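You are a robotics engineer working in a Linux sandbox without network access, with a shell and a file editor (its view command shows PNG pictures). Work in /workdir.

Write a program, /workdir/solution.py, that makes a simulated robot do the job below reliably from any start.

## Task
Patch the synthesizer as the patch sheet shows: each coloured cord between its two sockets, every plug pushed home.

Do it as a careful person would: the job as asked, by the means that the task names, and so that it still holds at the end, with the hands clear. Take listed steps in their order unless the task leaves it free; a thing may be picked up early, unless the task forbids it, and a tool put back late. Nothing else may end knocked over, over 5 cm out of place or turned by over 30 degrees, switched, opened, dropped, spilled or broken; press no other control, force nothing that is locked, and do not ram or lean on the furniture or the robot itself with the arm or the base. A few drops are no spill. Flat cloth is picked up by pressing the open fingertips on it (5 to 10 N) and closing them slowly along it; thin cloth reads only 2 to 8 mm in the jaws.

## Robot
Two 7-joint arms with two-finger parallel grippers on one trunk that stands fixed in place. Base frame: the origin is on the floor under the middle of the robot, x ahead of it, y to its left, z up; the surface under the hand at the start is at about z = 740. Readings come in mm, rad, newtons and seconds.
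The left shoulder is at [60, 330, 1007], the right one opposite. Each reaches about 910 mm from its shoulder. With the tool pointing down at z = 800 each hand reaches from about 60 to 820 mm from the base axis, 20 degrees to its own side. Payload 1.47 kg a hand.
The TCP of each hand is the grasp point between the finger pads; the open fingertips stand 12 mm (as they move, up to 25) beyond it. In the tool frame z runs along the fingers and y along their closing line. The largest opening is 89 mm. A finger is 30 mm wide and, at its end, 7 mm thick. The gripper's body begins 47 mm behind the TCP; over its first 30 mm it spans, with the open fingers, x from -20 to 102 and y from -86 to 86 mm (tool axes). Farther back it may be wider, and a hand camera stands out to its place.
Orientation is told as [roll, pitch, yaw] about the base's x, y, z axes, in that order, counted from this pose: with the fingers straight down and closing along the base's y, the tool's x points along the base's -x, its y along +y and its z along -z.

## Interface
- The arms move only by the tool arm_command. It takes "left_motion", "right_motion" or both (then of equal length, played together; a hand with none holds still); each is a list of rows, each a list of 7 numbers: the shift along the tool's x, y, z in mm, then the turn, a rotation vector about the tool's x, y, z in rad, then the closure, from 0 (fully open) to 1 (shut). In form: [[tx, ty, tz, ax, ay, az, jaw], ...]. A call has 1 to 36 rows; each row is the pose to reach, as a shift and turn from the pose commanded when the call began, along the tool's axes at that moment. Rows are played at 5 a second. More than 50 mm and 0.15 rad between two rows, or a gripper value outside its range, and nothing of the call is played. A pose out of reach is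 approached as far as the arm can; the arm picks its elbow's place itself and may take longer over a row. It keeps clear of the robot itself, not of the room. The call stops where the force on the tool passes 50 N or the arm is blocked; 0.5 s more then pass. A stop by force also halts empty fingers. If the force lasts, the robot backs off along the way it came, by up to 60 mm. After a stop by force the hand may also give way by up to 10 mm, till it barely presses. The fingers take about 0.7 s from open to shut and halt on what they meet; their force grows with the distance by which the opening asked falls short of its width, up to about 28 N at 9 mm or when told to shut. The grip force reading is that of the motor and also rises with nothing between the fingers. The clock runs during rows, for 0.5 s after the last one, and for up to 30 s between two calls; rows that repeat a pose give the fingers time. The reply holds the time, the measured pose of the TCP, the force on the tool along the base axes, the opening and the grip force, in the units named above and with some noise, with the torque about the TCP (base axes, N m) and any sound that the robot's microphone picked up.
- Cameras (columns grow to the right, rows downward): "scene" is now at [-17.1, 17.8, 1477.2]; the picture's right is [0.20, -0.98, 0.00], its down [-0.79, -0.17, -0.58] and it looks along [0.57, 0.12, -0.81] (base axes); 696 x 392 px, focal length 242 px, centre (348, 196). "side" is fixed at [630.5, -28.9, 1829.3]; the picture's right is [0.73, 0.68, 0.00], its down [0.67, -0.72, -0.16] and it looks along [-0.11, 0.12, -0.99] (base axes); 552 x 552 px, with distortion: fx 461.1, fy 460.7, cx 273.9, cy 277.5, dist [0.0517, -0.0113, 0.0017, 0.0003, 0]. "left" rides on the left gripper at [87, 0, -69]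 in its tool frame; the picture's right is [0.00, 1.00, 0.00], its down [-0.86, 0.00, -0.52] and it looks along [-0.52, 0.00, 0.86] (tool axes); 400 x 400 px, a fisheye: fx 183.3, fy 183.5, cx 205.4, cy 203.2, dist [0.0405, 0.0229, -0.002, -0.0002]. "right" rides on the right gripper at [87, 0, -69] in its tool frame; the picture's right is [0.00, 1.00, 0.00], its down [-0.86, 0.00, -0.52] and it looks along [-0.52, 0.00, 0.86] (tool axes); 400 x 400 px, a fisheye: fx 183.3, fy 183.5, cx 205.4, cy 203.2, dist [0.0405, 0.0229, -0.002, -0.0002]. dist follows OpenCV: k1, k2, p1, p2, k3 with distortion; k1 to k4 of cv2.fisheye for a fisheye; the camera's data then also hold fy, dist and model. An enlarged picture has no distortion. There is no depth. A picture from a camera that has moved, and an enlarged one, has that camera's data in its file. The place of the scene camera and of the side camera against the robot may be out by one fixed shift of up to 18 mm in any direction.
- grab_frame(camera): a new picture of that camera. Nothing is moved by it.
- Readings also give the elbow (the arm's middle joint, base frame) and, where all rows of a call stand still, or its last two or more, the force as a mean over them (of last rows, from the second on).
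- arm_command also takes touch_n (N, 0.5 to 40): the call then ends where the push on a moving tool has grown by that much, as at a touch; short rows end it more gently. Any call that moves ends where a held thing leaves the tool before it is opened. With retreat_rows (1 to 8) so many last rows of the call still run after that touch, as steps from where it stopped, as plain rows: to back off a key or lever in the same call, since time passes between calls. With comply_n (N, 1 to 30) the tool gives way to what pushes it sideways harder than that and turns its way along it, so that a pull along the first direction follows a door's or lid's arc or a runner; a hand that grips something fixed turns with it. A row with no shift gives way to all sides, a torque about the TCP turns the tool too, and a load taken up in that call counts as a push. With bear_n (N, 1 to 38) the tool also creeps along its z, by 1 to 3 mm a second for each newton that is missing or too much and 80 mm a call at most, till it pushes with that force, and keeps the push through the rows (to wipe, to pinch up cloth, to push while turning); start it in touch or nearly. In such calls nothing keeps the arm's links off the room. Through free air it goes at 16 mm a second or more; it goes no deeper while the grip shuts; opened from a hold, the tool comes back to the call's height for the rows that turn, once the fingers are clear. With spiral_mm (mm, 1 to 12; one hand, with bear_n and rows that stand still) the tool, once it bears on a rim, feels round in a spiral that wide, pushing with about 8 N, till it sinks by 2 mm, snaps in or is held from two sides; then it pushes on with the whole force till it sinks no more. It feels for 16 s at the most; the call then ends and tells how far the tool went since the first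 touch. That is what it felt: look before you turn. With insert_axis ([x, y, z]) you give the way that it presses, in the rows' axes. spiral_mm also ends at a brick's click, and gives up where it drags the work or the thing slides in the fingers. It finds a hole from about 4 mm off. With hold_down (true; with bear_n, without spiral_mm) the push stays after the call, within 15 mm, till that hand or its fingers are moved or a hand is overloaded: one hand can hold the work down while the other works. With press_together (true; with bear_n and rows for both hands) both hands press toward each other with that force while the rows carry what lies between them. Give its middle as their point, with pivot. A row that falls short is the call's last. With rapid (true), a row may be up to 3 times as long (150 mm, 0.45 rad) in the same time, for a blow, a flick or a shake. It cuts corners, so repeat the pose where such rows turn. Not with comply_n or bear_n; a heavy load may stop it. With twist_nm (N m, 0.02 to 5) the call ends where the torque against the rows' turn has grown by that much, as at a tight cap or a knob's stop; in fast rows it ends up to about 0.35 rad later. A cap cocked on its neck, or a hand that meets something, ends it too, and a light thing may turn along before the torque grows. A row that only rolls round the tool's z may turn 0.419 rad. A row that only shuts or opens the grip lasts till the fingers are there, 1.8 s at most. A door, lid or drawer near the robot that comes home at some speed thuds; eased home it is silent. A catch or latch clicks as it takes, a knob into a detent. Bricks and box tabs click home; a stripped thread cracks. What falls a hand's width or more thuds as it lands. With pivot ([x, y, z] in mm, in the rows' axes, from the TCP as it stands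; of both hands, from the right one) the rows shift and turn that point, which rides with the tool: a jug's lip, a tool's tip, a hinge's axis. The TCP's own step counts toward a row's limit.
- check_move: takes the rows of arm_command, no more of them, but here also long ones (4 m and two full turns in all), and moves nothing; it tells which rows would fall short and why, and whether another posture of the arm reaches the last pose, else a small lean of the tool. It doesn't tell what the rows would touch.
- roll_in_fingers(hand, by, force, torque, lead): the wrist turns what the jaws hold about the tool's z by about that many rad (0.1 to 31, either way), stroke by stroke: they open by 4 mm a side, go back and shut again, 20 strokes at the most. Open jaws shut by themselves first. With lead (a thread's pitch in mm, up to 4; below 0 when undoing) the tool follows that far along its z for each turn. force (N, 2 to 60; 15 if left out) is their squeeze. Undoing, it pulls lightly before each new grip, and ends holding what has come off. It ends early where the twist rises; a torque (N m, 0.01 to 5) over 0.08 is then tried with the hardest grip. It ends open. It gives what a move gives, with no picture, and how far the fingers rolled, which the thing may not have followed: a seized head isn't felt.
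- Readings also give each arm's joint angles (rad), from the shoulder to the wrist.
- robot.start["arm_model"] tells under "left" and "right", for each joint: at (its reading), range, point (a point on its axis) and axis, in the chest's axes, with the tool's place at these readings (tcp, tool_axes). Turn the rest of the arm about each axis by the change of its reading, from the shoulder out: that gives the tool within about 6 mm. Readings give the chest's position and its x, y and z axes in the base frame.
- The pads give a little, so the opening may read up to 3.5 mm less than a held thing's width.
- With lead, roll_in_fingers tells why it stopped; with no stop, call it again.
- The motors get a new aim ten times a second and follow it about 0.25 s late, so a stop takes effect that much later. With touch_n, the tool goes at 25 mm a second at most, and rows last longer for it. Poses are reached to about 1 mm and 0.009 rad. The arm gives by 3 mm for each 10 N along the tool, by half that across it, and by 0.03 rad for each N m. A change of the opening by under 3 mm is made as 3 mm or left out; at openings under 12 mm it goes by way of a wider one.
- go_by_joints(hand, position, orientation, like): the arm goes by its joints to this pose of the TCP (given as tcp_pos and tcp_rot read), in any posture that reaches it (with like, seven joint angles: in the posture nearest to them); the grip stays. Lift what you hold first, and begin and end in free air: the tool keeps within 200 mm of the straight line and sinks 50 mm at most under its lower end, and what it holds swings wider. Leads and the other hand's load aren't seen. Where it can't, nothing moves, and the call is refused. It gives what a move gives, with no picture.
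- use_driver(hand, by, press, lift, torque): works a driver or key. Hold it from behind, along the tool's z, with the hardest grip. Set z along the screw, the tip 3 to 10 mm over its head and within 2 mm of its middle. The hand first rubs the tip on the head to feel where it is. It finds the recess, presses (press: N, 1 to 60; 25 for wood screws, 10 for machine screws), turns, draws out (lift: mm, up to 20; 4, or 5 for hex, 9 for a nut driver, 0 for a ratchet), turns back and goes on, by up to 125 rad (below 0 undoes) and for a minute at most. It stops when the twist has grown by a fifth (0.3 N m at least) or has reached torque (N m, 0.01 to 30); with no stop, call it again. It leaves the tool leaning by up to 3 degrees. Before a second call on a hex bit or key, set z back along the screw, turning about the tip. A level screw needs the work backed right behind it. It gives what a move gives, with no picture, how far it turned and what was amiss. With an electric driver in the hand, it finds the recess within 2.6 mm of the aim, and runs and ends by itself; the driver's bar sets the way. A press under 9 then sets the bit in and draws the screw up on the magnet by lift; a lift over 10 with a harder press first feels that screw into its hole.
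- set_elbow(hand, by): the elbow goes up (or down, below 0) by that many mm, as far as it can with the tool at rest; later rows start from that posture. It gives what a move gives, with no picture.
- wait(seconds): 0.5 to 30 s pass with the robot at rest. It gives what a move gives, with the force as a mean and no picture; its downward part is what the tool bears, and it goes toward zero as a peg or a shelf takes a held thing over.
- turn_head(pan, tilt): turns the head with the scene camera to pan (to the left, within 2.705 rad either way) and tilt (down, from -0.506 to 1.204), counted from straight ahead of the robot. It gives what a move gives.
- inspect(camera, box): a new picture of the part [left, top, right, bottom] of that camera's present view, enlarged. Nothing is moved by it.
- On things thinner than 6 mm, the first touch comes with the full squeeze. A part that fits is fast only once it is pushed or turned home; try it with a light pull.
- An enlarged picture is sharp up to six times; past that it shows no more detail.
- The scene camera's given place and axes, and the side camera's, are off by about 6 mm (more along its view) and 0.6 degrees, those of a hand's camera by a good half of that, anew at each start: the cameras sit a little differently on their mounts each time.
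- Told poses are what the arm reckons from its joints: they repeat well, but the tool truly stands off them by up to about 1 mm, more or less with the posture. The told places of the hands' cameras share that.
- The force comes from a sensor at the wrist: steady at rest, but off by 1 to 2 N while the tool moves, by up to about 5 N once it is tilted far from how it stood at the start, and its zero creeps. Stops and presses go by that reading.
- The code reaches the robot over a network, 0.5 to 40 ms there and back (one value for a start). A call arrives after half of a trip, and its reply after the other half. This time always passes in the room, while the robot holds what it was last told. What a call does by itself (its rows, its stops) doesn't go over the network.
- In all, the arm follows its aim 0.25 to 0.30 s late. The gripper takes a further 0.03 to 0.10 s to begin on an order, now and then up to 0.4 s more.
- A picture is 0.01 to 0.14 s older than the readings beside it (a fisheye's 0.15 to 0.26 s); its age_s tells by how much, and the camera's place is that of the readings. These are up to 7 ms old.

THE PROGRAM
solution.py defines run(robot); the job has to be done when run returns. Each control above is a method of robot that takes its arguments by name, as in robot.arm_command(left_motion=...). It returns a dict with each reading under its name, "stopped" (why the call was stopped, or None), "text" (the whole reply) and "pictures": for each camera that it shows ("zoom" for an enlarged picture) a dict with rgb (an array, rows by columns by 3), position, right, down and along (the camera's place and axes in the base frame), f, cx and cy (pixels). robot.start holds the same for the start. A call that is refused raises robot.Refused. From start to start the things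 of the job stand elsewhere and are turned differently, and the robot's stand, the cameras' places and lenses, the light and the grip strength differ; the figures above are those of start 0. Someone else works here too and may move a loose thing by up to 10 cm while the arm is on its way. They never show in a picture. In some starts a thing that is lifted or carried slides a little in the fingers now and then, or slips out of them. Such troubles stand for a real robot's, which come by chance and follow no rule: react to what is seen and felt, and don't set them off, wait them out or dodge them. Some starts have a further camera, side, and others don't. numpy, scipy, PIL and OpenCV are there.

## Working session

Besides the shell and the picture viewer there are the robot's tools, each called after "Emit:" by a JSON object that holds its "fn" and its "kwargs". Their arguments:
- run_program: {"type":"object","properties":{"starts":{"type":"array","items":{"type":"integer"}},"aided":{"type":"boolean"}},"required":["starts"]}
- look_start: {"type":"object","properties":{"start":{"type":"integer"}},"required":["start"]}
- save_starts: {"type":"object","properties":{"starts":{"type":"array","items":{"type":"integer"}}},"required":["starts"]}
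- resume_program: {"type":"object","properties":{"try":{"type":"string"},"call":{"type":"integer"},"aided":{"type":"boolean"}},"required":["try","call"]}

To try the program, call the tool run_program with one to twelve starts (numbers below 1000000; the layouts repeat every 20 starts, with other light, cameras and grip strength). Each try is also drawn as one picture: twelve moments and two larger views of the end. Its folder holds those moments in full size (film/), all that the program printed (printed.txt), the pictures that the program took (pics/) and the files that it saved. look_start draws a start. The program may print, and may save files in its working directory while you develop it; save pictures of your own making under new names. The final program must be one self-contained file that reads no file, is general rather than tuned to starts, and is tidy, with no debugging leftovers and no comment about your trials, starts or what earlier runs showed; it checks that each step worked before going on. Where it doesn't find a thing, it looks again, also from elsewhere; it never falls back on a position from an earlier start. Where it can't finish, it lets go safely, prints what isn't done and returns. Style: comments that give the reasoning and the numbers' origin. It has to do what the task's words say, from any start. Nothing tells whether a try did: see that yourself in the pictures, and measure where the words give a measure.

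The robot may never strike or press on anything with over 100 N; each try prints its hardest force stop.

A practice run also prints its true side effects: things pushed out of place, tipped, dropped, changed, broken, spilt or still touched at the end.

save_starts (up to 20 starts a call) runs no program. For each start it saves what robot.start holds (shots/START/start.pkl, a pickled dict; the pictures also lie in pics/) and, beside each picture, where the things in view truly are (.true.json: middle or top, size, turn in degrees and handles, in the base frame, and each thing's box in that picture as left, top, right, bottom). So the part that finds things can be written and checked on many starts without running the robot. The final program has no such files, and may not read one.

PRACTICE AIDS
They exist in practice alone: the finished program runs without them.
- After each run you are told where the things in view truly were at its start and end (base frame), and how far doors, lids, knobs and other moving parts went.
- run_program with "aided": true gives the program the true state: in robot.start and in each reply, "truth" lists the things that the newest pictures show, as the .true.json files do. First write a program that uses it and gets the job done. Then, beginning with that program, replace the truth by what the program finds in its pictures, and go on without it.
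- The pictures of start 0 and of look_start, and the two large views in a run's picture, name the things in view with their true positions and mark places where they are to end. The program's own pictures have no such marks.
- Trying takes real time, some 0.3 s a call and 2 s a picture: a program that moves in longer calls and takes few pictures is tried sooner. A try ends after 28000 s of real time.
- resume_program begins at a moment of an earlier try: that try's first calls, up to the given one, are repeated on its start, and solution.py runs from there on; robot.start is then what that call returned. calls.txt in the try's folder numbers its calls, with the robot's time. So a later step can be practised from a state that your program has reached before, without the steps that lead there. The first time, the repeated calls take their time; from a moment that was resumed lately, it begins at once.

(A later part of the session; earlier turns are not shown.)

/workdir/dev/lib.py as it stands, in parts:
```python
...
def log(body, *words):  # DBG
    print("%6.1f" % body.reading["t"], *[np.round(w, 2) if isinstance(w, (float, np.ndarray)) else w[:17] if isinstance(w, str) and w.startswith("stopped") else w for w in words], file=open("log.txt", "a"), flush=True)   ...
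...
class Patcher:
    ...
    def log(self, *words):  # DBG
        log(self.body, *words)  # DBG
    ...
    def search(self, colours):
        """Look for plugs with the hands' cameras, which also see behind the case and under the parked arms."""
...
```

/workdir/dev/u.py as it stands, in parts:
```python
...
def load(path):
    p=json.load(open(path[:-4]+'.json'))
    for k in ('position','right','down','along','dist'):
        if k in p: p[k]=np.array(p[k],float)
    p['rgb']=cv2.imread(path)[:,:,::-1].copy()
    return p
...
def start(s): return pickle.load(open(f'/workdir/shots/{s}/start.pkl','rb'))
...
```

```bash
cd /workdir; python3 - <<'E'
import glob,re,numpy as np
# hover elbow angle vs. whether brushing was used afterwards, and joints
rows=[]
for d in sorted(glob.glob('runs/04[13]_start*')+glob.glob('runs/033_start*')):
    L=open(d+'/log.txt').read().split('\n')
    last=None
    for i,l in enumerate(L):
        if ' plan (' in l: last=l
        if ' hover ' in l:
            q=[float(x) for x in re.findall(r'\[([^\]]*)\]',l)[-1].split()]
            j=i+1
            while j<len(L) and '---- call' not in L[j]: j+=1
            blk=L[i:j]
            if q[3]<0.92: print(d[5:],l.split()[0],re.search(r'plan (\(.*?\))',last).group(1),'q3=%.2f'%q[3],' '.join(last.split()[-6:]),'brush',sum('brush' in b for b in blk),'shove',sum('shove' in b for b in blk))
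E
python3 -c "
import pickle
s=pickle.load(open('/workdir/shots/0/start.pkl','rb'))
print(s['arm_model']['left'])"
```

```text
033_start42 675.7 (1, 0) q3=0.71 0.45 0.0 40.0 30.0 tw 0.0 brush 0 shove 0
033_start43 637.4 (0, 2) q3=0.87 2.69 0.0 -20.0 89.76 tw -38.44 brush 0 shove 0
033_start43 1052.0 (0, 3) q3=0.89 0.45 0.0 -40.0 97.46 tw 157.51 brush 40 shove 6
033_start43 2639.5 (0, 3) q3=0.79 2.69 0.0 -80.0 60.0 tw -122.27 brush 48 shove 7
033_start43 3534.6 (0, 3) q3=0.77 2.69 0.0 -60.0 60.0 tw -64.05 brush 8 shove 2
033_start45 296.7 (1, 5) q3=0.91 2.69 0.15 -20.0 30.0 tw 0.0 brush 0 shove 1
033_start45 626.6 (0, 2) q3=0.83 2.69 0.0 0.0 60.0 tw -15.44 brush 0 shove 0
033_start45 836.9 (1, 0) q3=0.84 0.45 0.3 80.0 60.0 tw 18.88 brush 0 shove 0
033_start45 1436.6 (0, 4) q3=0.81 2.69 0.15 -40.0 60.0 tw -47.24 brush 0 shove 0
033_start46 186.8 (0, 1) q3=0.78 2.69 0.0 -120.0 60.0 tw -85.34 brush 0 shove 0
033_start47 1087.8 (0, 5) q3=0.75 3.59 -0.15 -100.0 105.87 tw -29.49 brush 0 shove 0
033_start49 309.7 (1, 5) q3=0.86 2.69 0.3 -60.0 30.0 tw 0.0 brush 0 shove 0
033_start49 612.5 (0, 2) q3=0.86 0.45 0.0 -40.0 74.47 tw 163.23 brush 0 shove 0
033_start49 861.1 (1, 3) q3=0.76 2.69 0.15 -80.0 60.0 tw -1.63 brush 0 shove 0
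033_start49 1406.3 (0, 3) q3=0.87 -0.45 -0.15 -60.0 120.0 tw -231.44 brush 0 shove 1
033_start49 1644.1 (0, 4) q3=0.73 2.69 0.3 -40.0 60.0 tw -19.81 brush 0 shove 0
033_start50 2820.2 (0, 5) q3=0.88 2.69 0.15 -100.0 60.0 tw -87.82 brush 0 shove 0
033_start57 198.1 (0, 1) q3=0.85 2.69 0.15 -80.0 60.0 tw 18.16 brush 0 shove 0
041_start48 312.6 (1, 5) q3=0.74 2.69 0.15 -40.0 30.0 tw 0.0 brush 0 shove 0
041_start51 571.3 (0, 2) q3=0.80 2.69 0.0 -80.0 60.0 tw -74.18 brush 0 shove 0
041_start51 1455.0 (0, 4) q3=0.89 2.69 0.15 -80.0 60.0 tw -60.37 brush 0 shove 1
041_start55 470.6 (1, 5) q3=0.90 2.69 0.3 -60.0 60.0 tw -0.12 brush 0 shove 0
041_start58 782.7 (1, 0) q3=0.85 -0.45 -0.15 140.0 60.0 tw 28.68 brush 0 shove 1
041_start59 409.7 (0, 2) q3=0.84 0.45 0.0 -40.0 68.89 tw 166.72 brush 0 shove 0
041_start59 752.9 (1, 0) q3=0.86 3.59 0.0 -140.0 30.0 tw 0.0 brush 16 shove 3
041_start59 1246.3 (1, 4) q3=0.88 -0.45 -0.15 0.0 30.0 tw 0.0 brush 0 shove 0
041_start63 723.9 (1, 0) q3=0.86 0.45 0.15 40.0 30.0 tw 0.0 brush 0 shove 0
041_start63 992.8 (0, 3) q3=0.88 0.45 0.0 -40.0 96.42 tw 165.32 brush 0 shove 0
041_start77 183.3 (0, 1) q3=0.81 2.69 0.3 -100.0 60.0 tw 0.53 brush 0 shove 0
041_start77 740.2 (1, 0) q3=0.74 0.45 0.15 20.0 30.0 tw 0.0 brush 0 shove 0
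041_start77 1460.4 (0, 4) q3=0.71 2.69 0.15 -40.0 60.0 tw -24.1 brush 0 shove 0
041_start79 409.1 (0, 2) q3=0.84 0.45 0.0 -40.0 66.14 tw 165.84 brush 0 shove 0
041_start79 670.6 (1, 0) q3=0.87 2.69 0.0 -120.0 30.0 tw 0.0 brush 0 shove 0
041_start79 1690.0 (0, 3) q3=0.84 0.45 0.0 -20.0 62.99 tw 125.94 brush 0 shove 0
043_start119 179.5 (0, 0) q3=0.77 3.59 0.0 80.0 60.0 tw 176.38 brush 0 shove 0
043_start119 1514.3 (0, 3) q3=0.82 0.45 0.0 -20.0 64.88 tw 122.66 brush 0 shove 0
043_start62 731.0 (1, 0) q3=0.87 0.45 -0.15 160.0 60.0 tw 82.37 brush 0 shove 1
043_start65 284.1 (1, 4) q3=0.73 2.69 0.0 -40.0 30.0 tw 0.0 brush 0 shove 0
043_start65 360.0 (1, 5) q3=0.86 2.69 0.15 -40.0 60.0 tw 28.2 brush 0 shove 0
043_start65 1347.7 (0, 4) q3=0.76 2.69 0.15 -40.0 60.0 tw -13.29 brush 0 shove 0
043_start66 309.6 (1, 4) q3=0.78 2.69 0.3 -80.0 30.0 tw 0.0 brush 0 shove 0
043_start67 239.5 (0, 1) q3=0.73 -0.45 0.0 160.0 60.0 tw -196.15 brush 0 shove 0
043_start69 194.4 (0, 1) q3=0.78 2.69 0.15 -80.0 60.0 tw -5.44 brush 0 shove 0
043_start69 314.8 (1, 5) q3=0.83 2.69 0.3 -60.0 30.0 tw 0.0 brush 0 shove 0
043_start69 780.2 (1, 0) q3=0.83 0.45 0.15 100.0 60.0 tw 61.02 brush 0 shove 0
043_start69 1500.8 (0, 4) q3=0.70 2.69 0.3 -40.0 60.0 tw -44.69 brush 8 shove 2
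043_start78 598.4 (0, 2) q3=0.88 0.45 0.0 -40.0 94.51 tw 188.87 brush 0 shove 1
043_start78 810.4 (1, 0) q3=0.84 -0.45 -0.15 140.0 60.0 tw 25.06 brush 0 shove 0
043_start78 1198.8 (0, 5) q3=0.78 2.69 0.3 -20.0 60.0 tw 3.45 brush 0 shove 0
043_start78 1629.4 (0, 4) q3=0.87 2.69 0.3 -80.0 60.0 tw -61.84 brush 0 shove 0
043_start99 209.4 (0, 0) q3=0.72 3.59 0.0 100.0 60.0 tw 199.34 brush 0 shove 0
043_start99 1658.1 (0, 3) q3=0.86 0.45 0.0 0.0 66.7 tw 151.62 brush 0 shove 0
{'at': [1.48231, -0.6524, -0.81961, 2.03645, -0.46094, 1.58354, -2.37173], 'range': [[-3.05433, 3.05433], [-2.02458, 2.05949], [-3.05433, 3.05433], [-0.05236, 3.15905], [-3.05433, 3.05433], [-1.65806, 3.10669], [-3.05433, 3.05433]], 'point': [[60.0, 330.0, 0.0], [60.0, 330.0, 0.0], [44.3, 507.2, 232.8], [85.0, 482.2, 254.6], [354.0, 269.0, 328.6], [354.0, 269.0, 328.6], [408.7, 216.1, 231.7]], 'axis': [[0.0, 0.0, -1.0], [0.9961, 0.0885, 0.0], [0.0537, -0.6047, -0.7947], [0.6284, 0.6389, -0.4437], [-0.7175, 0.6964, -0.0134], [0.6965, 0.7176, 0.0012], [-0.0014, -0.0004, 1.0]], 'slides': [False, False, False, False, False, False, False], 'tcp': [408.9, 216.2, 81.9], 'tool_axes': [[-1.0, 0.0007, -0.0014], [0.0007, 1.0, 0.0004], [0.0014, 0.0004, -1.0]]}
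```

```bash
cd /workdir; grep -h " regrip [0-9.]* \[" runs/*/log.txt | awk '{print $3}' | sort | uniq -c; echo; grep -l "blocked" runs/0[34]*/log.txt; echo; grep -H "blocked" runs/0[34]*/log.txt | cut -c1-200 | head -20; echo; python3 - <<'E'
import glob,re
for d in sorted(glob.glob('runs/0[34]*/log.txt')):
    for l in open(d):
        if ' stop ' in l or 'offered' in l:
            b=re.findall(r'\[([^\]]*)\]',l)
            if b and len(b[-1].split())==7 and float(b[-1].split()[3])<0.65: print(d,l[:170].rstrip())
E
sed -n 1,136p src/00_head.py
```

```text
      5 0.0
      3 13.2
      3 13.3
      1 13.5
     19 13.6
     17 13.7
      3 13.9
      3 14.5

runs/033_start57/log.txt
runs/039_start19/log.txt
runs/039_start39/log.txt
runs/043_start69/log.txt

runs/033_start57/log.txt:1718.2 stop left None [618.2 -43.1 871.8] [1.53 0.77 1.66] [-0.4  0.2  0.8]  row 3 (left hand): the arm was blocked; the commanded pose is now the
runs/039_start19/log.txt: 305.8 carry [14.76  5.26  0.  ] [-0.9  1.5  0.2] [ 0.4 -0.8 -0.2]  stopped in row 3 (right hand): the arm was blocked; the commanded pose is now the measured one
runs/039_start19/log.txt: 321.6 carry [-0.19  2.26  0.32] [-1.1  1.1  1. ] [ 0.7 -0.7 -0.1]  stopped in row 3 (right hand): the arm was blocked; the commanded pose is now the measured one
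runs/039_start19/log.txt: 333.8 carry [-0.19  2.01  0.66] [-1.1  2.   1.8] [ 1.  -1.4  0.1]  stopped in row 3 (right hand): the arm was blocked; the commanded pose is now the measured one
runs/039_start39/log.txt: 310.6 carry [11.48  4.28  0.5 ] [-0.7  1.1  0. ] [-0.5 -0.4 -0.2]  stopped in row 3 (right hand): the arm was blocked; the commanded pose is now the measured one
runs/039_start39/log.txt: 325.1 carry [-1.52 -0.12  0.6 ] [-1.   1.3  0.6] [ 0.5 -0.1 -0.2]  stopped in row 3 (right hand): the arm was blocked; the commanded pose is now the measured one
runs/043_start69/log.txt:1676.4 stop left None [ 672.  -147.3  830.4] [-0.67  0.65 -3.9 ] [-2.2  3.  -6. ]  row 3 (left hand): the arm was blocked; the commanded pose is now the
runs/043_start69/log.txt:1686.8 stop left None [ 671.7 -147.4  831.2] [-1.46  1.04 -3.8 ] [ 0.1  0.3 -4.8]  row 3 (left hand): the arm was blocked; the commanded pose is now the

runs/030_start28/log.txt  659.1 stop right 4 [671.9 -82.  970.1] [ 46.32 -12.56 -19.9 ] [0.5 0.2 0.6]   [0.34 1.08 0.04 0.35 0.06 1.82 0.73]
runs/030_start29/log.txt 1515.3 stop right 4 [ 717.7 -139.6  912.3] [ -0.7   -0.7  -35.76] [-1.2 -0.4 -1.1]   [0.23 1.14 0.05 0.42 0.07 1.67 0.95]
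runs/030_start29/log.txt 2082.8 stop left 4 [ 587.  -134.6  966.5] [ 30.62 -88.22 -23.5 ] [0.  0.4 0.1]   [ 0.5   1.19  1.14  0.35 -0.9   1.72 -1.24]
runs/030_start37/log.txt  247.5 stop right 4 [740.8  72.4 866.3] [  12.25    6.66 -123.7 ] [ 0.  -0.1  0.1]   [ 0.58  1.33 -0.2   0.32  0.14  1.19  0.18]
runs/030_start37/log.txt 1742.9 stop left 4 [ 656.3 -121.5  971.7] [ 86.95 -93.11 -18.3 ] [-0.7  0.   0. ]   [ 0.6   1.09 -0.1   0.42  0.31  1.43 -0.84]
runs/033_start42/log.txt  996.2 stop left 4 [ 614.7 -104.7  918.9] [ -1.4    2.3  -39.45] [ 1.  -0.4  0. ]   [ 0.69  1.16 -0.12  0.38  0.1   1.61 -0.76]
runs/033_start43/log.txt 3740.4 stop left 5 [661.3  -4.8 974.8] [ 63.41 -20.96 -15.2 ] [-0.3  0.8 -1. ]   [ 0.53  1.11 -0.11  0.3   0.09  1.73 -0.56]
runs/033_start57/log.txt 1762.0 stop left 9 [ 586.9 -124.2  886.9] [ 23.65 174.78  10.56] [ 0.4  0.9 -0.5]   [ 0.56  1.19  0.26  0.44  0.01  1.6  -2.15]
runs/033_start57/log.txt 1764.3 stop left 4 [ 587.1 -122.8  891.6] [ 46.43 -56.55 -98.4 ] [ 0.4  0.5 -1. ]   [ 0.56  1.18  0.26  0.43  0.01  1.61 -2.15]
runs/043_start69/log.txt 1588.2 stop left 2.5 [ 673.8 -140.   857.8] [  2.13 -12.3    0.29] [0.2 0.2 0.1]   [ 0.67  1.54  0.31 -0.08 -0.29  1.37 -0.05]
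runs/043_start69/log.txt 1595.3 stop left 2.5 [ 671.1 -147.4  857.8] [ 13.58 -13.84   0.29] [0.2 0.3 0. ]   [ 0.68  1.53  0.3  -0.05 -0.29  1.35 -0.04]
"""Patch the synthesizer as its patch sheet shows.

A plug lies flat but has to go in upright, between other plugs, so it is handed over: one hand (the picker) pinches
the pin and turns the plug tip down; the other (the setter) takes the body from behind, closing at right angles to
the picker, which centres the plug both ways, and pushes it into the socket until it snaps.
Lengths are in mm and angles in rad, in the base frame unless said otherwise.
"""
import collections
import copy
import re  # DBG
import functools
import itertools
from types import SimpleNamespace as Plan

import cv2
import numpy as np
from scipy import ndimage, optimize, spatial
from scipy.spatial.transform import Rotation

TABLE_Z = 740.0                   # the table top, from the task's description
PANEL_Z = 790.0                   # the synthesizer's case is 50 mm high; the hand cameras refine this
ROW_PITCH, COL_PITCH = 37.0, 46.0  # 3 x 6 sockets, measured with the hand cameras; row 0 is at the back, column 0 left
SOCKETS = [(row, col) for row in range(3) for col in range(6)]
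RING_R = 8.3                      # a socket shows as a dark hole in a grey ring
CASE = (-62.0, 110.0, 152.0)      # the case's front, back and half width, from the middle of the sockets

# A plug along its axis, counted from its middle toward the tip: strain relief, body, pin.
TAIL, BODY_BACK, BODY_FRONT, TIP = -35.0, -25.0, 5.0, 35.0
BODY_R, PIN_R = 7.0, 3.2

UP = np.array([0.0, 0.0, 1.0])
HANDS = ("left", "right")
OTHER = {"left": "right", "right": "left"}
SIDE = {"left": 1.0, "right": -1.0}


class Trouble(Exception):
    """A step did not work; the message says what was seen or felt."""


# ---------------------------------------------------------------------------------------------------- geometry

def unit(v):
    v = np.asarray(v, float)
    return v / np.linalg.norm(v, axis=-1, keepdims=True)


def limit(v, length):
    return v * length / max(length, np.linalg.norm(v))


def heading(angle):
    return np.stack([np.cos(angle), np.sin(angle), np.zeros_like(angle, float)], -1)


def azimuth(v):
    return np.arctan2(v[..., 1], v[..., 0])


def span(v):
    """The level length of vectors."""
    return np.hypot(v[..., 0], v[..., 1])


def wrap(angle):
    return (angle + np.pi) % (2 * np.pi) - np.pi


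def turn(vector):
    """The matrix of a rotation vector."""
    return Rotation.from_rotvec(np.array(vector, float)).as_matrix()


def rotvec(matrix):
    return Rotation.from_matrix(np.array(matrix)).as_rotvec()


def flip(matrix):
    return np.swapaxes(matrix, -1, -2)


def axes(z, x):
    """Axes as columns, with z as given and x as near to the given one as it can be."""
    z, x = np.broadcast_arrays(unit(z), x)
    x = unit(x - z * np.sum(x * z, -1, keepdims=True))
    return np.stack([x, np.cross(z, x), z], -1)


def choices(*values):
    """Every combination of the values, as one array for each."""
    return [grid.ravel() for grid in np.meshgrid(*values, indexing="ij")]


class Pose:
    """A place and three axes (as columns), or a whole array of them. a @ b is b, given in a's axes, in the base's."""

    def __init__(self, place, frame):
        shape = np.broadcast_shapes(np.shape(place)[:-1], np.shape(frame)[:-2])
        self.place = np.broadcast_to(np.asarray(place, float), (*shape, 3))
        self.axes = np.broadcast_to(frame, (*shape, 3, 3))
        self.x, self.y, self.z = np.moveaxis(self.axes, -1, 0)

    def __getitem__(self, index):
        return Pose(self.place[index], self.axes[index])

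    def __matmul__(self, other):
        return Pose(self.point(other.place), self.axes @ other.axes)

    def __add__(self, shift):
        return Pose(self.place + shift, self.axes)

    def point(self, local):
        return self.place + (self.axes @ np.asarray(local, float)[..., None])[..., 0]

    def shifted(self, local):
        return Pose(self.point(local), self.axes)

    def inverse(self):
        return Pose(-(flip(self.axes) @ self.place[..., None])[..., 0], flip(self.axes))

    def toward(self, end, share):
        """The pose that lies that share of the way to end."""
        return Pose(self.place + share * (end.place - self.place),
                    self.axes @ turn(share * rotvec(flip(self.axes) @ end.axes)))

    def stride(self, end, step, twist):
        """How many steps of so many mm and rad it takes to end."""
        return max(np.linalg.norm(end.place - self.place, axis=-1).max() / step,
                   np.linalg.norm(rotvec(flip(self.axes) @ end.axes), axis=-1).max() / twist)


def distance_to_segment(points, start, end):
    share = np.clip((points - start) @ (end - start) / np.sum((end - start) ** 2), 0, 1)
    return np.linalg.norm(points - start - share[..., None] * (end - start), axis=-1)
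```

```bash
cd /workdir; cat src/10_view.py src/20_panel.py src/30_plugs.py
```

```text
# ---------------------------------------------------------------------------------------------------- pictures

class View:
    """An enlarged (pinhole) picture, with the camera's place and its axes: right, down and along as columns."""

    def __init__(self, picture, place, camera_axes):
        self.picture, self.place, self.axes = picture, place, camera_axes
        self.rgb = np.asarray(picture["rgb"], np.float32)
        self.f = float(picture["f"])
        self.centre = np.array([picture["cx"], picture["cy"]], float)
        self.maps = {}

    def fixed(self, fix):
        """The same picture with the camera shifted and turned in its own axes."""
        other = copy.copy(self)
        other.place, other.axes = self.place + self.axes @ fix[:3], self.axes @ turn(fix[3:])
        return other

    def project(self, points):
        local = (np.asarray(points, float) - self.place) @ self.axes
        return self.centre + self.f * local[..., :2] / np.maximum(local[..., 2:], 1e-3)

    def ray(self, pixels):
        flat = (np.asarray(pixels, float) - self.centre) / self.f
        return unit(np.concatenate([flat, np.ones_like(flat[..., :1])], -1) @ self.axes.T)

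    def on_plane(self, pixels, point, normal=UP):
        rays = self.ray(pixels)
        return self.place + rays * (np.dot(point - self.place, normal) / (rays @ normal))[..., None]

    def pixel_size(self, point):
        return float(np.dot(point - self.place, self.axes[:, 2])) / self.f

    def sees(self, points, margin=0):
        uv = self.project(points)
        return ((uv >= margin) & (uv <= np.array(self.rgb.shape[1::-1]) - 1 - margin)).all(-1)

    def sample(self, image, points):
        """Values of a map of this picture's size where the points (rows by columns by 3) show; 0 outside it."""
        uv = np.clip(self.project(points), -9, 9999).astype(np.float32)
        return cv2.remap(image, uv[..., 0], uv[..., 1], cv2.INTER_LINEAR)

    def grey(self):
        return self.rgb.mean(2)


def level_grid(middle, half_x, half_y, step=1.0, yaw=0.0):
    """Points of a level patch; its rows run along the heading yaw and its columns to the left of that."""
    x, y = np.meshgrid(np.arange(-half_x, half_x + step / 2, step), np.arange(-half_y, half_y + step / 2, step),
                       indexing="ij")
    return middle + x[..., None] * heading(yaw) + y[..., None] * heading(yaw + np.pi / 2)


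def corners(middle, half_x, half_y):
    return middle + np.column_stack(choices((-half_x, half_x), (-half_y, half_y), (0,)))


def blur(image, sigma):
    return cv2.GaussianBlur(image, (0, 0), sigma)


def annulus(inner, outer):
    """A kernel that takes the mean between two radii."""
    n = int(np.ceil(outer))
    r = np.hypot(*np.mgrid[-n:n + 1, -n:n + 1])
    kernel = np.clip(outer + 0.5 - r, 0, 1) * np.clip(r - inner + 0.5, 0, 1)
    return (kernel / kernel.sum()).astype(np.float32)


# ---------------------------------------------------------------------------------------------------- synthesizer

class Panel:
    """Where the synthesizer stands: the middle of its sockets, and the heading from its front to its back."""

    def __init__(self, middle, yaw):
        self.middle, self.yaw = np.array(middle, float), float(yaw)
        self.back, self.left = heading(yaw), heading(yaw + np.pi / 2)

    def socket(self, row, col):
        return self.middle + (1 - row) * ROW_PITCH * self.back + (2.5 - col) * COL_PITCH * self.left

    def sockets(self):
        return np.array([self.socket(*s) for s in SOCKETS])

    def corners(self):
        """The corners of the case's face: front left and right, back left and right."""
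        return np.array([self.middle + end * self.back + side * CASE[2] * self.left
                         for end in CASE[:2] for side in (1, -1)])

    def outside(self, points):
        """Level distance from the case; below 0 over it."""
        offset = np.asarray(points) - self.middle
        x, y = offset @ self.back, offset @ self.left
        dx, dy = np.maximum(CASE[0] - x, x - CASE[1]), np.abs(y) - CASE[2]
        return np.hypot(np.maximum(dx, 0), np.maximum(dy, 0)) + np.minimum(np.maximum(dx, dy), 0)

    def hides(self, view, points, margin):
        """Whether the case, grown by margin, stands between the camera and these points of the table."""
        pixels = view.project(points)
        heights = np.linspace(TABLE_Z, PANEL_Z + margin, 4)
        return np.any([self.outside(view.on_plane(pixels, z * UP)) < margin for z in heights], 0)


def ring_map(view, grid):
    """How much each point of a 1 mm grid looks like a socket's middle (0.35 for a clear one, 0 for none): an even
    ring, 0.75 darker in log brightness than the panel. Knobs are far darker and uneven. The glossy hole can mirror
    a lamp, so it is left out."""
    light = np.log(view.sample(view.grey(), grid) + 8)
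    ring, square, around = (cv2.filter2D(image, -1, annulus(*radii)) for image, radii in
                            ((light, (4.8, 7.0)), (light ** 2, (4.8, 7.0)), (light, (9.4, 11))))
    uneven = np.sqrt(np.maximum(square - ring ** 2, 0))
    seen = cv2.erode(view.sees(grid).astype(np.uint8), np.ones((21, 21)), borderValue=1)
    return np.maximum(0.6 - np.abs(around - ring - 0.75) - 1.5 * uneven, 0) * seen


def find_panel(view, middle, half_x, half_y, least=14):
    """The best fit of the whole socket grid, or None when too few sockets show."""
    grid = level_grid(np.array([middle[0], middle[1], PANEL_Z]), half_x, half_y)
    rings = ring_map(view, grid)
    # Wide peaks forgive the few mm by which an uncalibrated view is stretched.
    wide = np.pad(blur(cv2.dilate(rings, np.ones((5, 5))), 1.2), 130)
    rows, cols = rings.shape
    best = (0, None)
    for yaw in np.arange(-1.0, 1.0, 0.02):
        offsets = np.rint(Panel(np.zeros(3), yaw).sockets()[:, :2]).astype(int) + 130
        total = sum(wide[i:i + rows, j:j + cols] for i, j in offsets)
        if total.max() > best[0]:
            peak = np.unravel_index(total.argmax(), total.shape)
            count = sum(wide[i + peak[0], j + peak[1]] > 0.12 for i, j in offsets)
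            best = (total.max(), Panel(grid[peak], yaw) if count >= least else None)
    return best[1]


def ring_centre(view, guess, reach=5):
    """The pixel of the socket's middle within reach of guess, from a circle through the outer edge of its ring.
    None unless over half of that edge is seen."""
    grid = level_grid(guess, reach + 13, reach + 13)
    near = ring_map(view, grid)[13:-13, 13:-13]
    if near.max() < 0.08:
        return None
    middle = grid[13:-13, 13:-13][np.unravel_index(near.argmax(), near.shape)]
    spokes = np.array([heading(a) for a in np.arange(48) * np.pi / 24])
    radii = np.arange(RING_R - 2.6, RING_R + 2.6, 0.1)
    smooth = max(2.0, 6 * view.pixel_size(guess))
    for _ in range(2):
        profile = view.sample(view.grey(), middle + spokes[:, None] * radii[:, None])
        rise = ndimage.gaussian_filter1d(profile, smooth, axis=1, order=1, mode="nearest")
        edge = radii[rise.argmax(1)]
        good = rise.max(1) > 0.5 * np.median(rise.max(1))
        model = np.column_stack([spokes[:, :2], np.ones(len(spokes))])
        fit = np.array([0, 0, np.median(edge)])
        for tolerance in (1.5, 0.8, 0.4, 0.3):
            keep = good & (np.abs(edge - model @ fit) < tolerance)
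            if keep.sum() < 8:
                return None
            fit = np.linalg.lstsq(model[keep], edge[keep], rcond=None)[0]
        middle = middle + [fit[0], fit[1], 0]
    return view.project(middle) if keep.sum() > 26 and abs(fit[2] - RING_R) < 0.9 else None


def rings_in(view, panel):
    """The sockets whose rings show clearly, each with its pixel."""
    found = {s: ring_centre(view, panel.socket(*s), 6) for s in SOCKETS}
    return {s: pixel for s, pixel in found.items() if pixel is not None}


def fit_panel(sights, panel, loose):
    """The panel's place that fits best the rings in some views, each given with its camera's name, and with it the
    shift and turn of each camera in loose, which tells how many mm and rad that one may be off."""

    def unpack(x):
        return Panel([x[0], x[1], PANEL_Z], x[2]), dict(zip(loose, x[3:].reshape(-1, 6)))

    def misses(x):
        guess, fixes = unpack(x)
        parts = [fixes[name] / np.repeat(loose[name], 3) for name in loose]
        for name, view, rings in sights:
            seen = view.fixed(fixes.get(name, np.zeros(6))).on_plane(list(rings.values()), guess.middle)
            # A ring's middle is found to about a third of a pixel, and to 0.3 mm with the arm's own errors.
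            parts.append((seen - [guess.socket(*s) for s in rings])[:, :2].ravel() / 0.3)
        return np.concatenate(parts)

    start = [*panel.middle[:2], panel.yaw, *np.zeros(6 * len(loose))]
    return unpack(optimize.least_squares(misses, start, loss="soft_l1", f_scale=2.0, x_scale="jac").x)


def print_map(view, grid):
    """The panel's dark print as seen from above, whatever the light."""
    step = np.linalg.norm(grid[0, 1] - grid[0, 0])
    light = np.log(view.sample(blur(view.grey(), 0.4 * step / view.pixel_size(grid.mean((0, 1))) + 0.3), grid) + 20)
    seen = cv2.erode(view.sees(grid).astype(np.uint8), np.ones((7, 7)))
    return np.clip(blur(light, 1.2 / step) - blur(light, 6 / step), -0.3, 0.3) * seen


def face_grid(panel, margin, step):
    return level_grid(panel.middle + (CASE[0] + CASE[1]) / 2 * panel.back, (CASE[1] - CASE[0]) / 2 + margin,
                      CASE[2] + margin, step, panel.yaw)


def track_panel(view, panel, face, reach, swing):
    """Where the face, a print_map of the empty panel at 2 mm, is now: within reach mm and swing rad of panel.
    Labels and rim tell the columns apart even when plugs, cords and fingers cover half of it. Also gives the match."""
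    best = (-1.0, panel)
    for yaw in panel.yaw + np.arange(-swing, swing + 0.01, 0.025):
        turned = Panel(panel.middle, yaw)
        match = cv2.matchTemplate(print_map(view, face_grid(turned, reach, 2.0)), face, cv2.TM_CCORR)
        i, j = np.unravel_index(match.argmax(), match.shape)
        if match[i, j] > best[0]:
            shift = (2 * i - reach) * turned.back + (2 * j - reach) * turned.left
            best = (match[i, j], Panel(panel.middle + shift, yaw))
    return best[1], float(best[0] / np.sum(face ** 2))


# ---------------------------------------------------------------------------------------------------- plugs

# Hue in degrees after white balance, and how far it may stray: about half the way to the next colour.
HUES = {"red": (3, 14), "orange": (30, 13), "yellow": (56, 16), "green": (132, 40), "blue": (215, 28),
        "purple": (271, 28)}
COLOURS = ("white", *HUES)


def balanced(view):
    """The picture without its colour cast: table, panel and sheet are grey, and fill most of it."""
    pixels = view.rgb[::4, ::4].reshape(-1, 3)
    top = pixels.max(1)
    grey = pixels[(pixels.min(1) > 0.68 * top) & (top > 40) & (top < 245)]
    cast = np.median(grey / grey.mean(1, keepdims=True), axis=0) if len(grey) > 100 else np.ones(3)
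    rgb = (view.rgb / cast).astype(np.float32)
    return np.where(view.rgb > 250, rgb.max(2, keepdims=True), rgb)  # a channel that is cut off stays the top one


def colour_map(view, colour):
    """How much each pixel shows a cord of that colour, from 0 to 1."""
    if colour not in view.maps:
        hue, saturation, value = cv2.split(cv2.cvtColor(balanced(view), cv2.COLOR_RGB2HSV))
        if colour == "white":  # twice as bright as the table, which is the picture's middle grey
            middle = value[(value > 35) & (value < 170)]
            table = np.median(middle) if middle.size else 100.0
            share = np.clip((value / table - 1.3) / 0.5, 0, 1) * np.clip((0.3 - saturation) / 0.1, 0, 1)
        else:  # cords have a saturation of 0.45 to 0.75
            stray = np.abs((hue - HUES[colour][0] + 180) % 360 - 180) / HUES[colour][1]
            share = np.clip((saturation * value / (value + 25) - 0.14) / 0.2, 0, 1) * np.clip(3.5 - 3 * stray, 0, 1)
        view.maps[colour] = share.astype(np.float32)
    return view.maps[colour]


class Plug:
    """A plug as seen: its middle, the way its tip points, and how well its outline fitted (1 at best)."""

    def __init__(self, colour, middle, axis, score=0.0):
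        self.colour, self.middle, self.axis, self.score = colour, np.asarray(middle, float), unit(axis), score

    def at(self, along):
        return self.middle + np.multiply.outer(along, self.axis)


def outline_score(view, share, colour, middles, directions, slack):
    """For many poses at once: the colour slack mm inside the body's outline minus that slack mm outside it."""
    sight = unit(middles - view.place)
    cosine = np.sum(sight * directions, 1, keepdims=True)
    side = unit(np.cross(directions, sight) + 1e-9)
    bulge = np.cross(side, directions) * -np.sign(cosine)  # where the front rim sticks out farthest in the picture
    lengthwise = slack / np.sqrt(np.maximum(1 - cosine ** 2, 0.2))
    inner, outer = [], []
    for along, sign in itertools.product(np.linspace(BODY_BACK + 3, BODY_FRONT - 3, 5), (1, -1)):
        inner.append(along * directions + sign * (BODY_R - slack) * side)
        outer.append(along * directions + sign * (BODY_R + slack) * side)
    # The strain relief hides the middle of the back rim; on the front one a bright pin would pass for white.
    front = (0.75, 0.85) if colour == "white" else (0.2, 0.5, 0.8)
    for end, way, places in ((BODY_FRONT, 1, front), (BODY_BACK, -1, (0.8,))):
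        for aside, sign in itertools.product(places, (1, -1)):
            rim = end * directions + BODY_R * (sign * aside * side + way * np.sqrt(1 - aside ** 2) * bulge)
            inner.append(rim - way * lengthwise * directions)
            outer.append(rim + way * lengthwise * directions)
    step = view.sample(share, middles + np.array(inner)) - view.sample(share, middles + np.array(outer))
    return step.mean(0)


def fit_plug(views, plug, shifts, tilts, rounds=(3.0, 3.0, 2.2, 2.2, 1.5, 1.5, 1.2, 1.0, 1.0, 1.0)):
    """The pose near plug whose outline fits the views best. shifts and tilts are the ways, each as long as its
    uncertainty, in which its middle and its axis are free. A cloud of poses is narrowed down round by round."""
    free = len(shifts) + len(tilts)
    random = np.random.default_rng(0)
    mean, spread = np.zeros(free), np.eye(free)
    body = plug.at((BODY_BACK + BODY_FRONT) / 2)

    def poses(cloud):
        directions = unit(plug.axis + cloud[:, len(shifts):] @ np.array(tilts))
        return body + cloud[:, :len(shifts)] @ np.array(shifts) - (BODY_BACK + BODY_FRONT) / 2 * directions, directions

    def scores(cloud, slack, soft):
        return np.mean([outline_score(v, blur(colour_map(v, plug.colour), soft / v.pixel_size(body)), plug.colour,
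                                      *poses(cloud), slack) for v in views], 0)

    for slack in rounds:
        cloud = random.multivariate_normal(mean, spread, 300 * free)
        best = cloud[np.argsort(scores(cloud, slack, 0.7 * slack))[-15 * free:]]
        mean, spread = best.mean(0), 2 * np.cov(best.T) + 1e-6 * np.eye(free)
    middle, axis = poses(mean[None])
    return Plug(plug.colour, middle[0], axis[0], float(scores(mean[None], 1.8, 0.3)[0]))


def cord_side(view, plug):
    """From -1 to 1: how surely the cord leaves the plug at the end that is taken for its back. The strain relief has
    the cord's colour and the pin has not; a pin may mirror something white, but nothing goes on from it."""
    along, aside = np.mgrid[-70:71, -40:41]
    side = unit(np.cross(plug.axis, plug.middle - view.place))
    share = view.sample(colour_map(view, plug.colour),
                        plug.at(along + (BODY_BACK + BODY_FRONT) / 2) + aside[..., None] * side)
    parts = ndimage.label((share > 0.4) & ((np.abs(along) > 17) | (np.abs(aside) > 10)))[0]

    def cord_at(out):
        stub = (np.abs(out - 21) < 4) & (np.abs(aside) < 3)
        joined = np.isin(parts, parts[stub & (parts > 0)]) & ((out > 50) | (np.abs(aside) > 6))
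        return (share[stub].mean() + min(joined.sum() / 80, 1)) / 2

    return float(cord_at(-along) - cord_at(along))


def plugs_in(view, colour, grid, allowed):
    """The plugs that lie level at the allowed points of a 1 mm grid, the clearest first."""
    share = colour_map(view, colour)
    # A cord alone fills half of a 12 mm disc, a plug all of it; what also fills a wide ring is something bigger.
    thick, around = (cv2.filter2D(view.sample(share, grid), -1, annulus(*radii)) for radii in ((-1, 6), (10, 16)))
    thick *= allowed & (around < 0.55)
    soft = blur(share, 1.5 / view.pixel_size(grid[0, 0]))
    found = []
    while thick.max() > 0.72 and len(found) < 12:
        peak = grid[np.unravel_index(thick.argmax(), thick.shape)]
        near = np.linalg.norm(grid - peak, axis=2)
        spots = grid[(near < 14) & (thick > thick.max() - 0.12)][::3]
        ways = np.array([heading(a) for a in np.arange(36) * np.pi / 18])
        directions = np.tile(ways, (len(spots), 1))
        middles = np.repeat(spots, len(ways), 0) - (BODY_BACK + BODY_FRONT) / 2 * directions
        best = outline_score(view, soft, colour, middles, directions, 2.5).argmax()
        plug = Plug(colour, middles[best], directions[best])
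        if cord_side(view, plug) < 0:
            plug = Plug(colour, plug.at(BODY_BACK + BODY_FRONT), -plug.axis)
        plug = fit_plug([view], plug, 2 * np.eye(3)[:2], [0.1 * np.cross(UP, plug.axis)], (2.2, 1.5, 1.5, 1.2, 1.2))
        thick[(near < 6) | (distance_to_segment(grid, *plug.at([BODY_BACK - 5, BODY_FRONT])) < 10)] = 0
        found.append(plug)
    return sorted((p for p in found if p.score > 0.5 and cord_side(view, p) > 0.15), key=lambda p: -p.score)


def vacant(view, colour, socket):
    """Whether a socket has lost its plug. Crossing cords hide 0.7 of a plug at the most. A white plug cannot be told
    from the panel, but it hides the socket's ring."""
    if colour == "white":
        return ring_centre(view, socket) is not None
    side = unit(np.cross(UP, socket - view.place))
    body = socket + np.outer(np.arange(4, 26, 3), UP)[:, None] + np.outer([-4, 0, 4], side)
    return view.sample(colour_map(view, colour), body).mean() < 0.15
```

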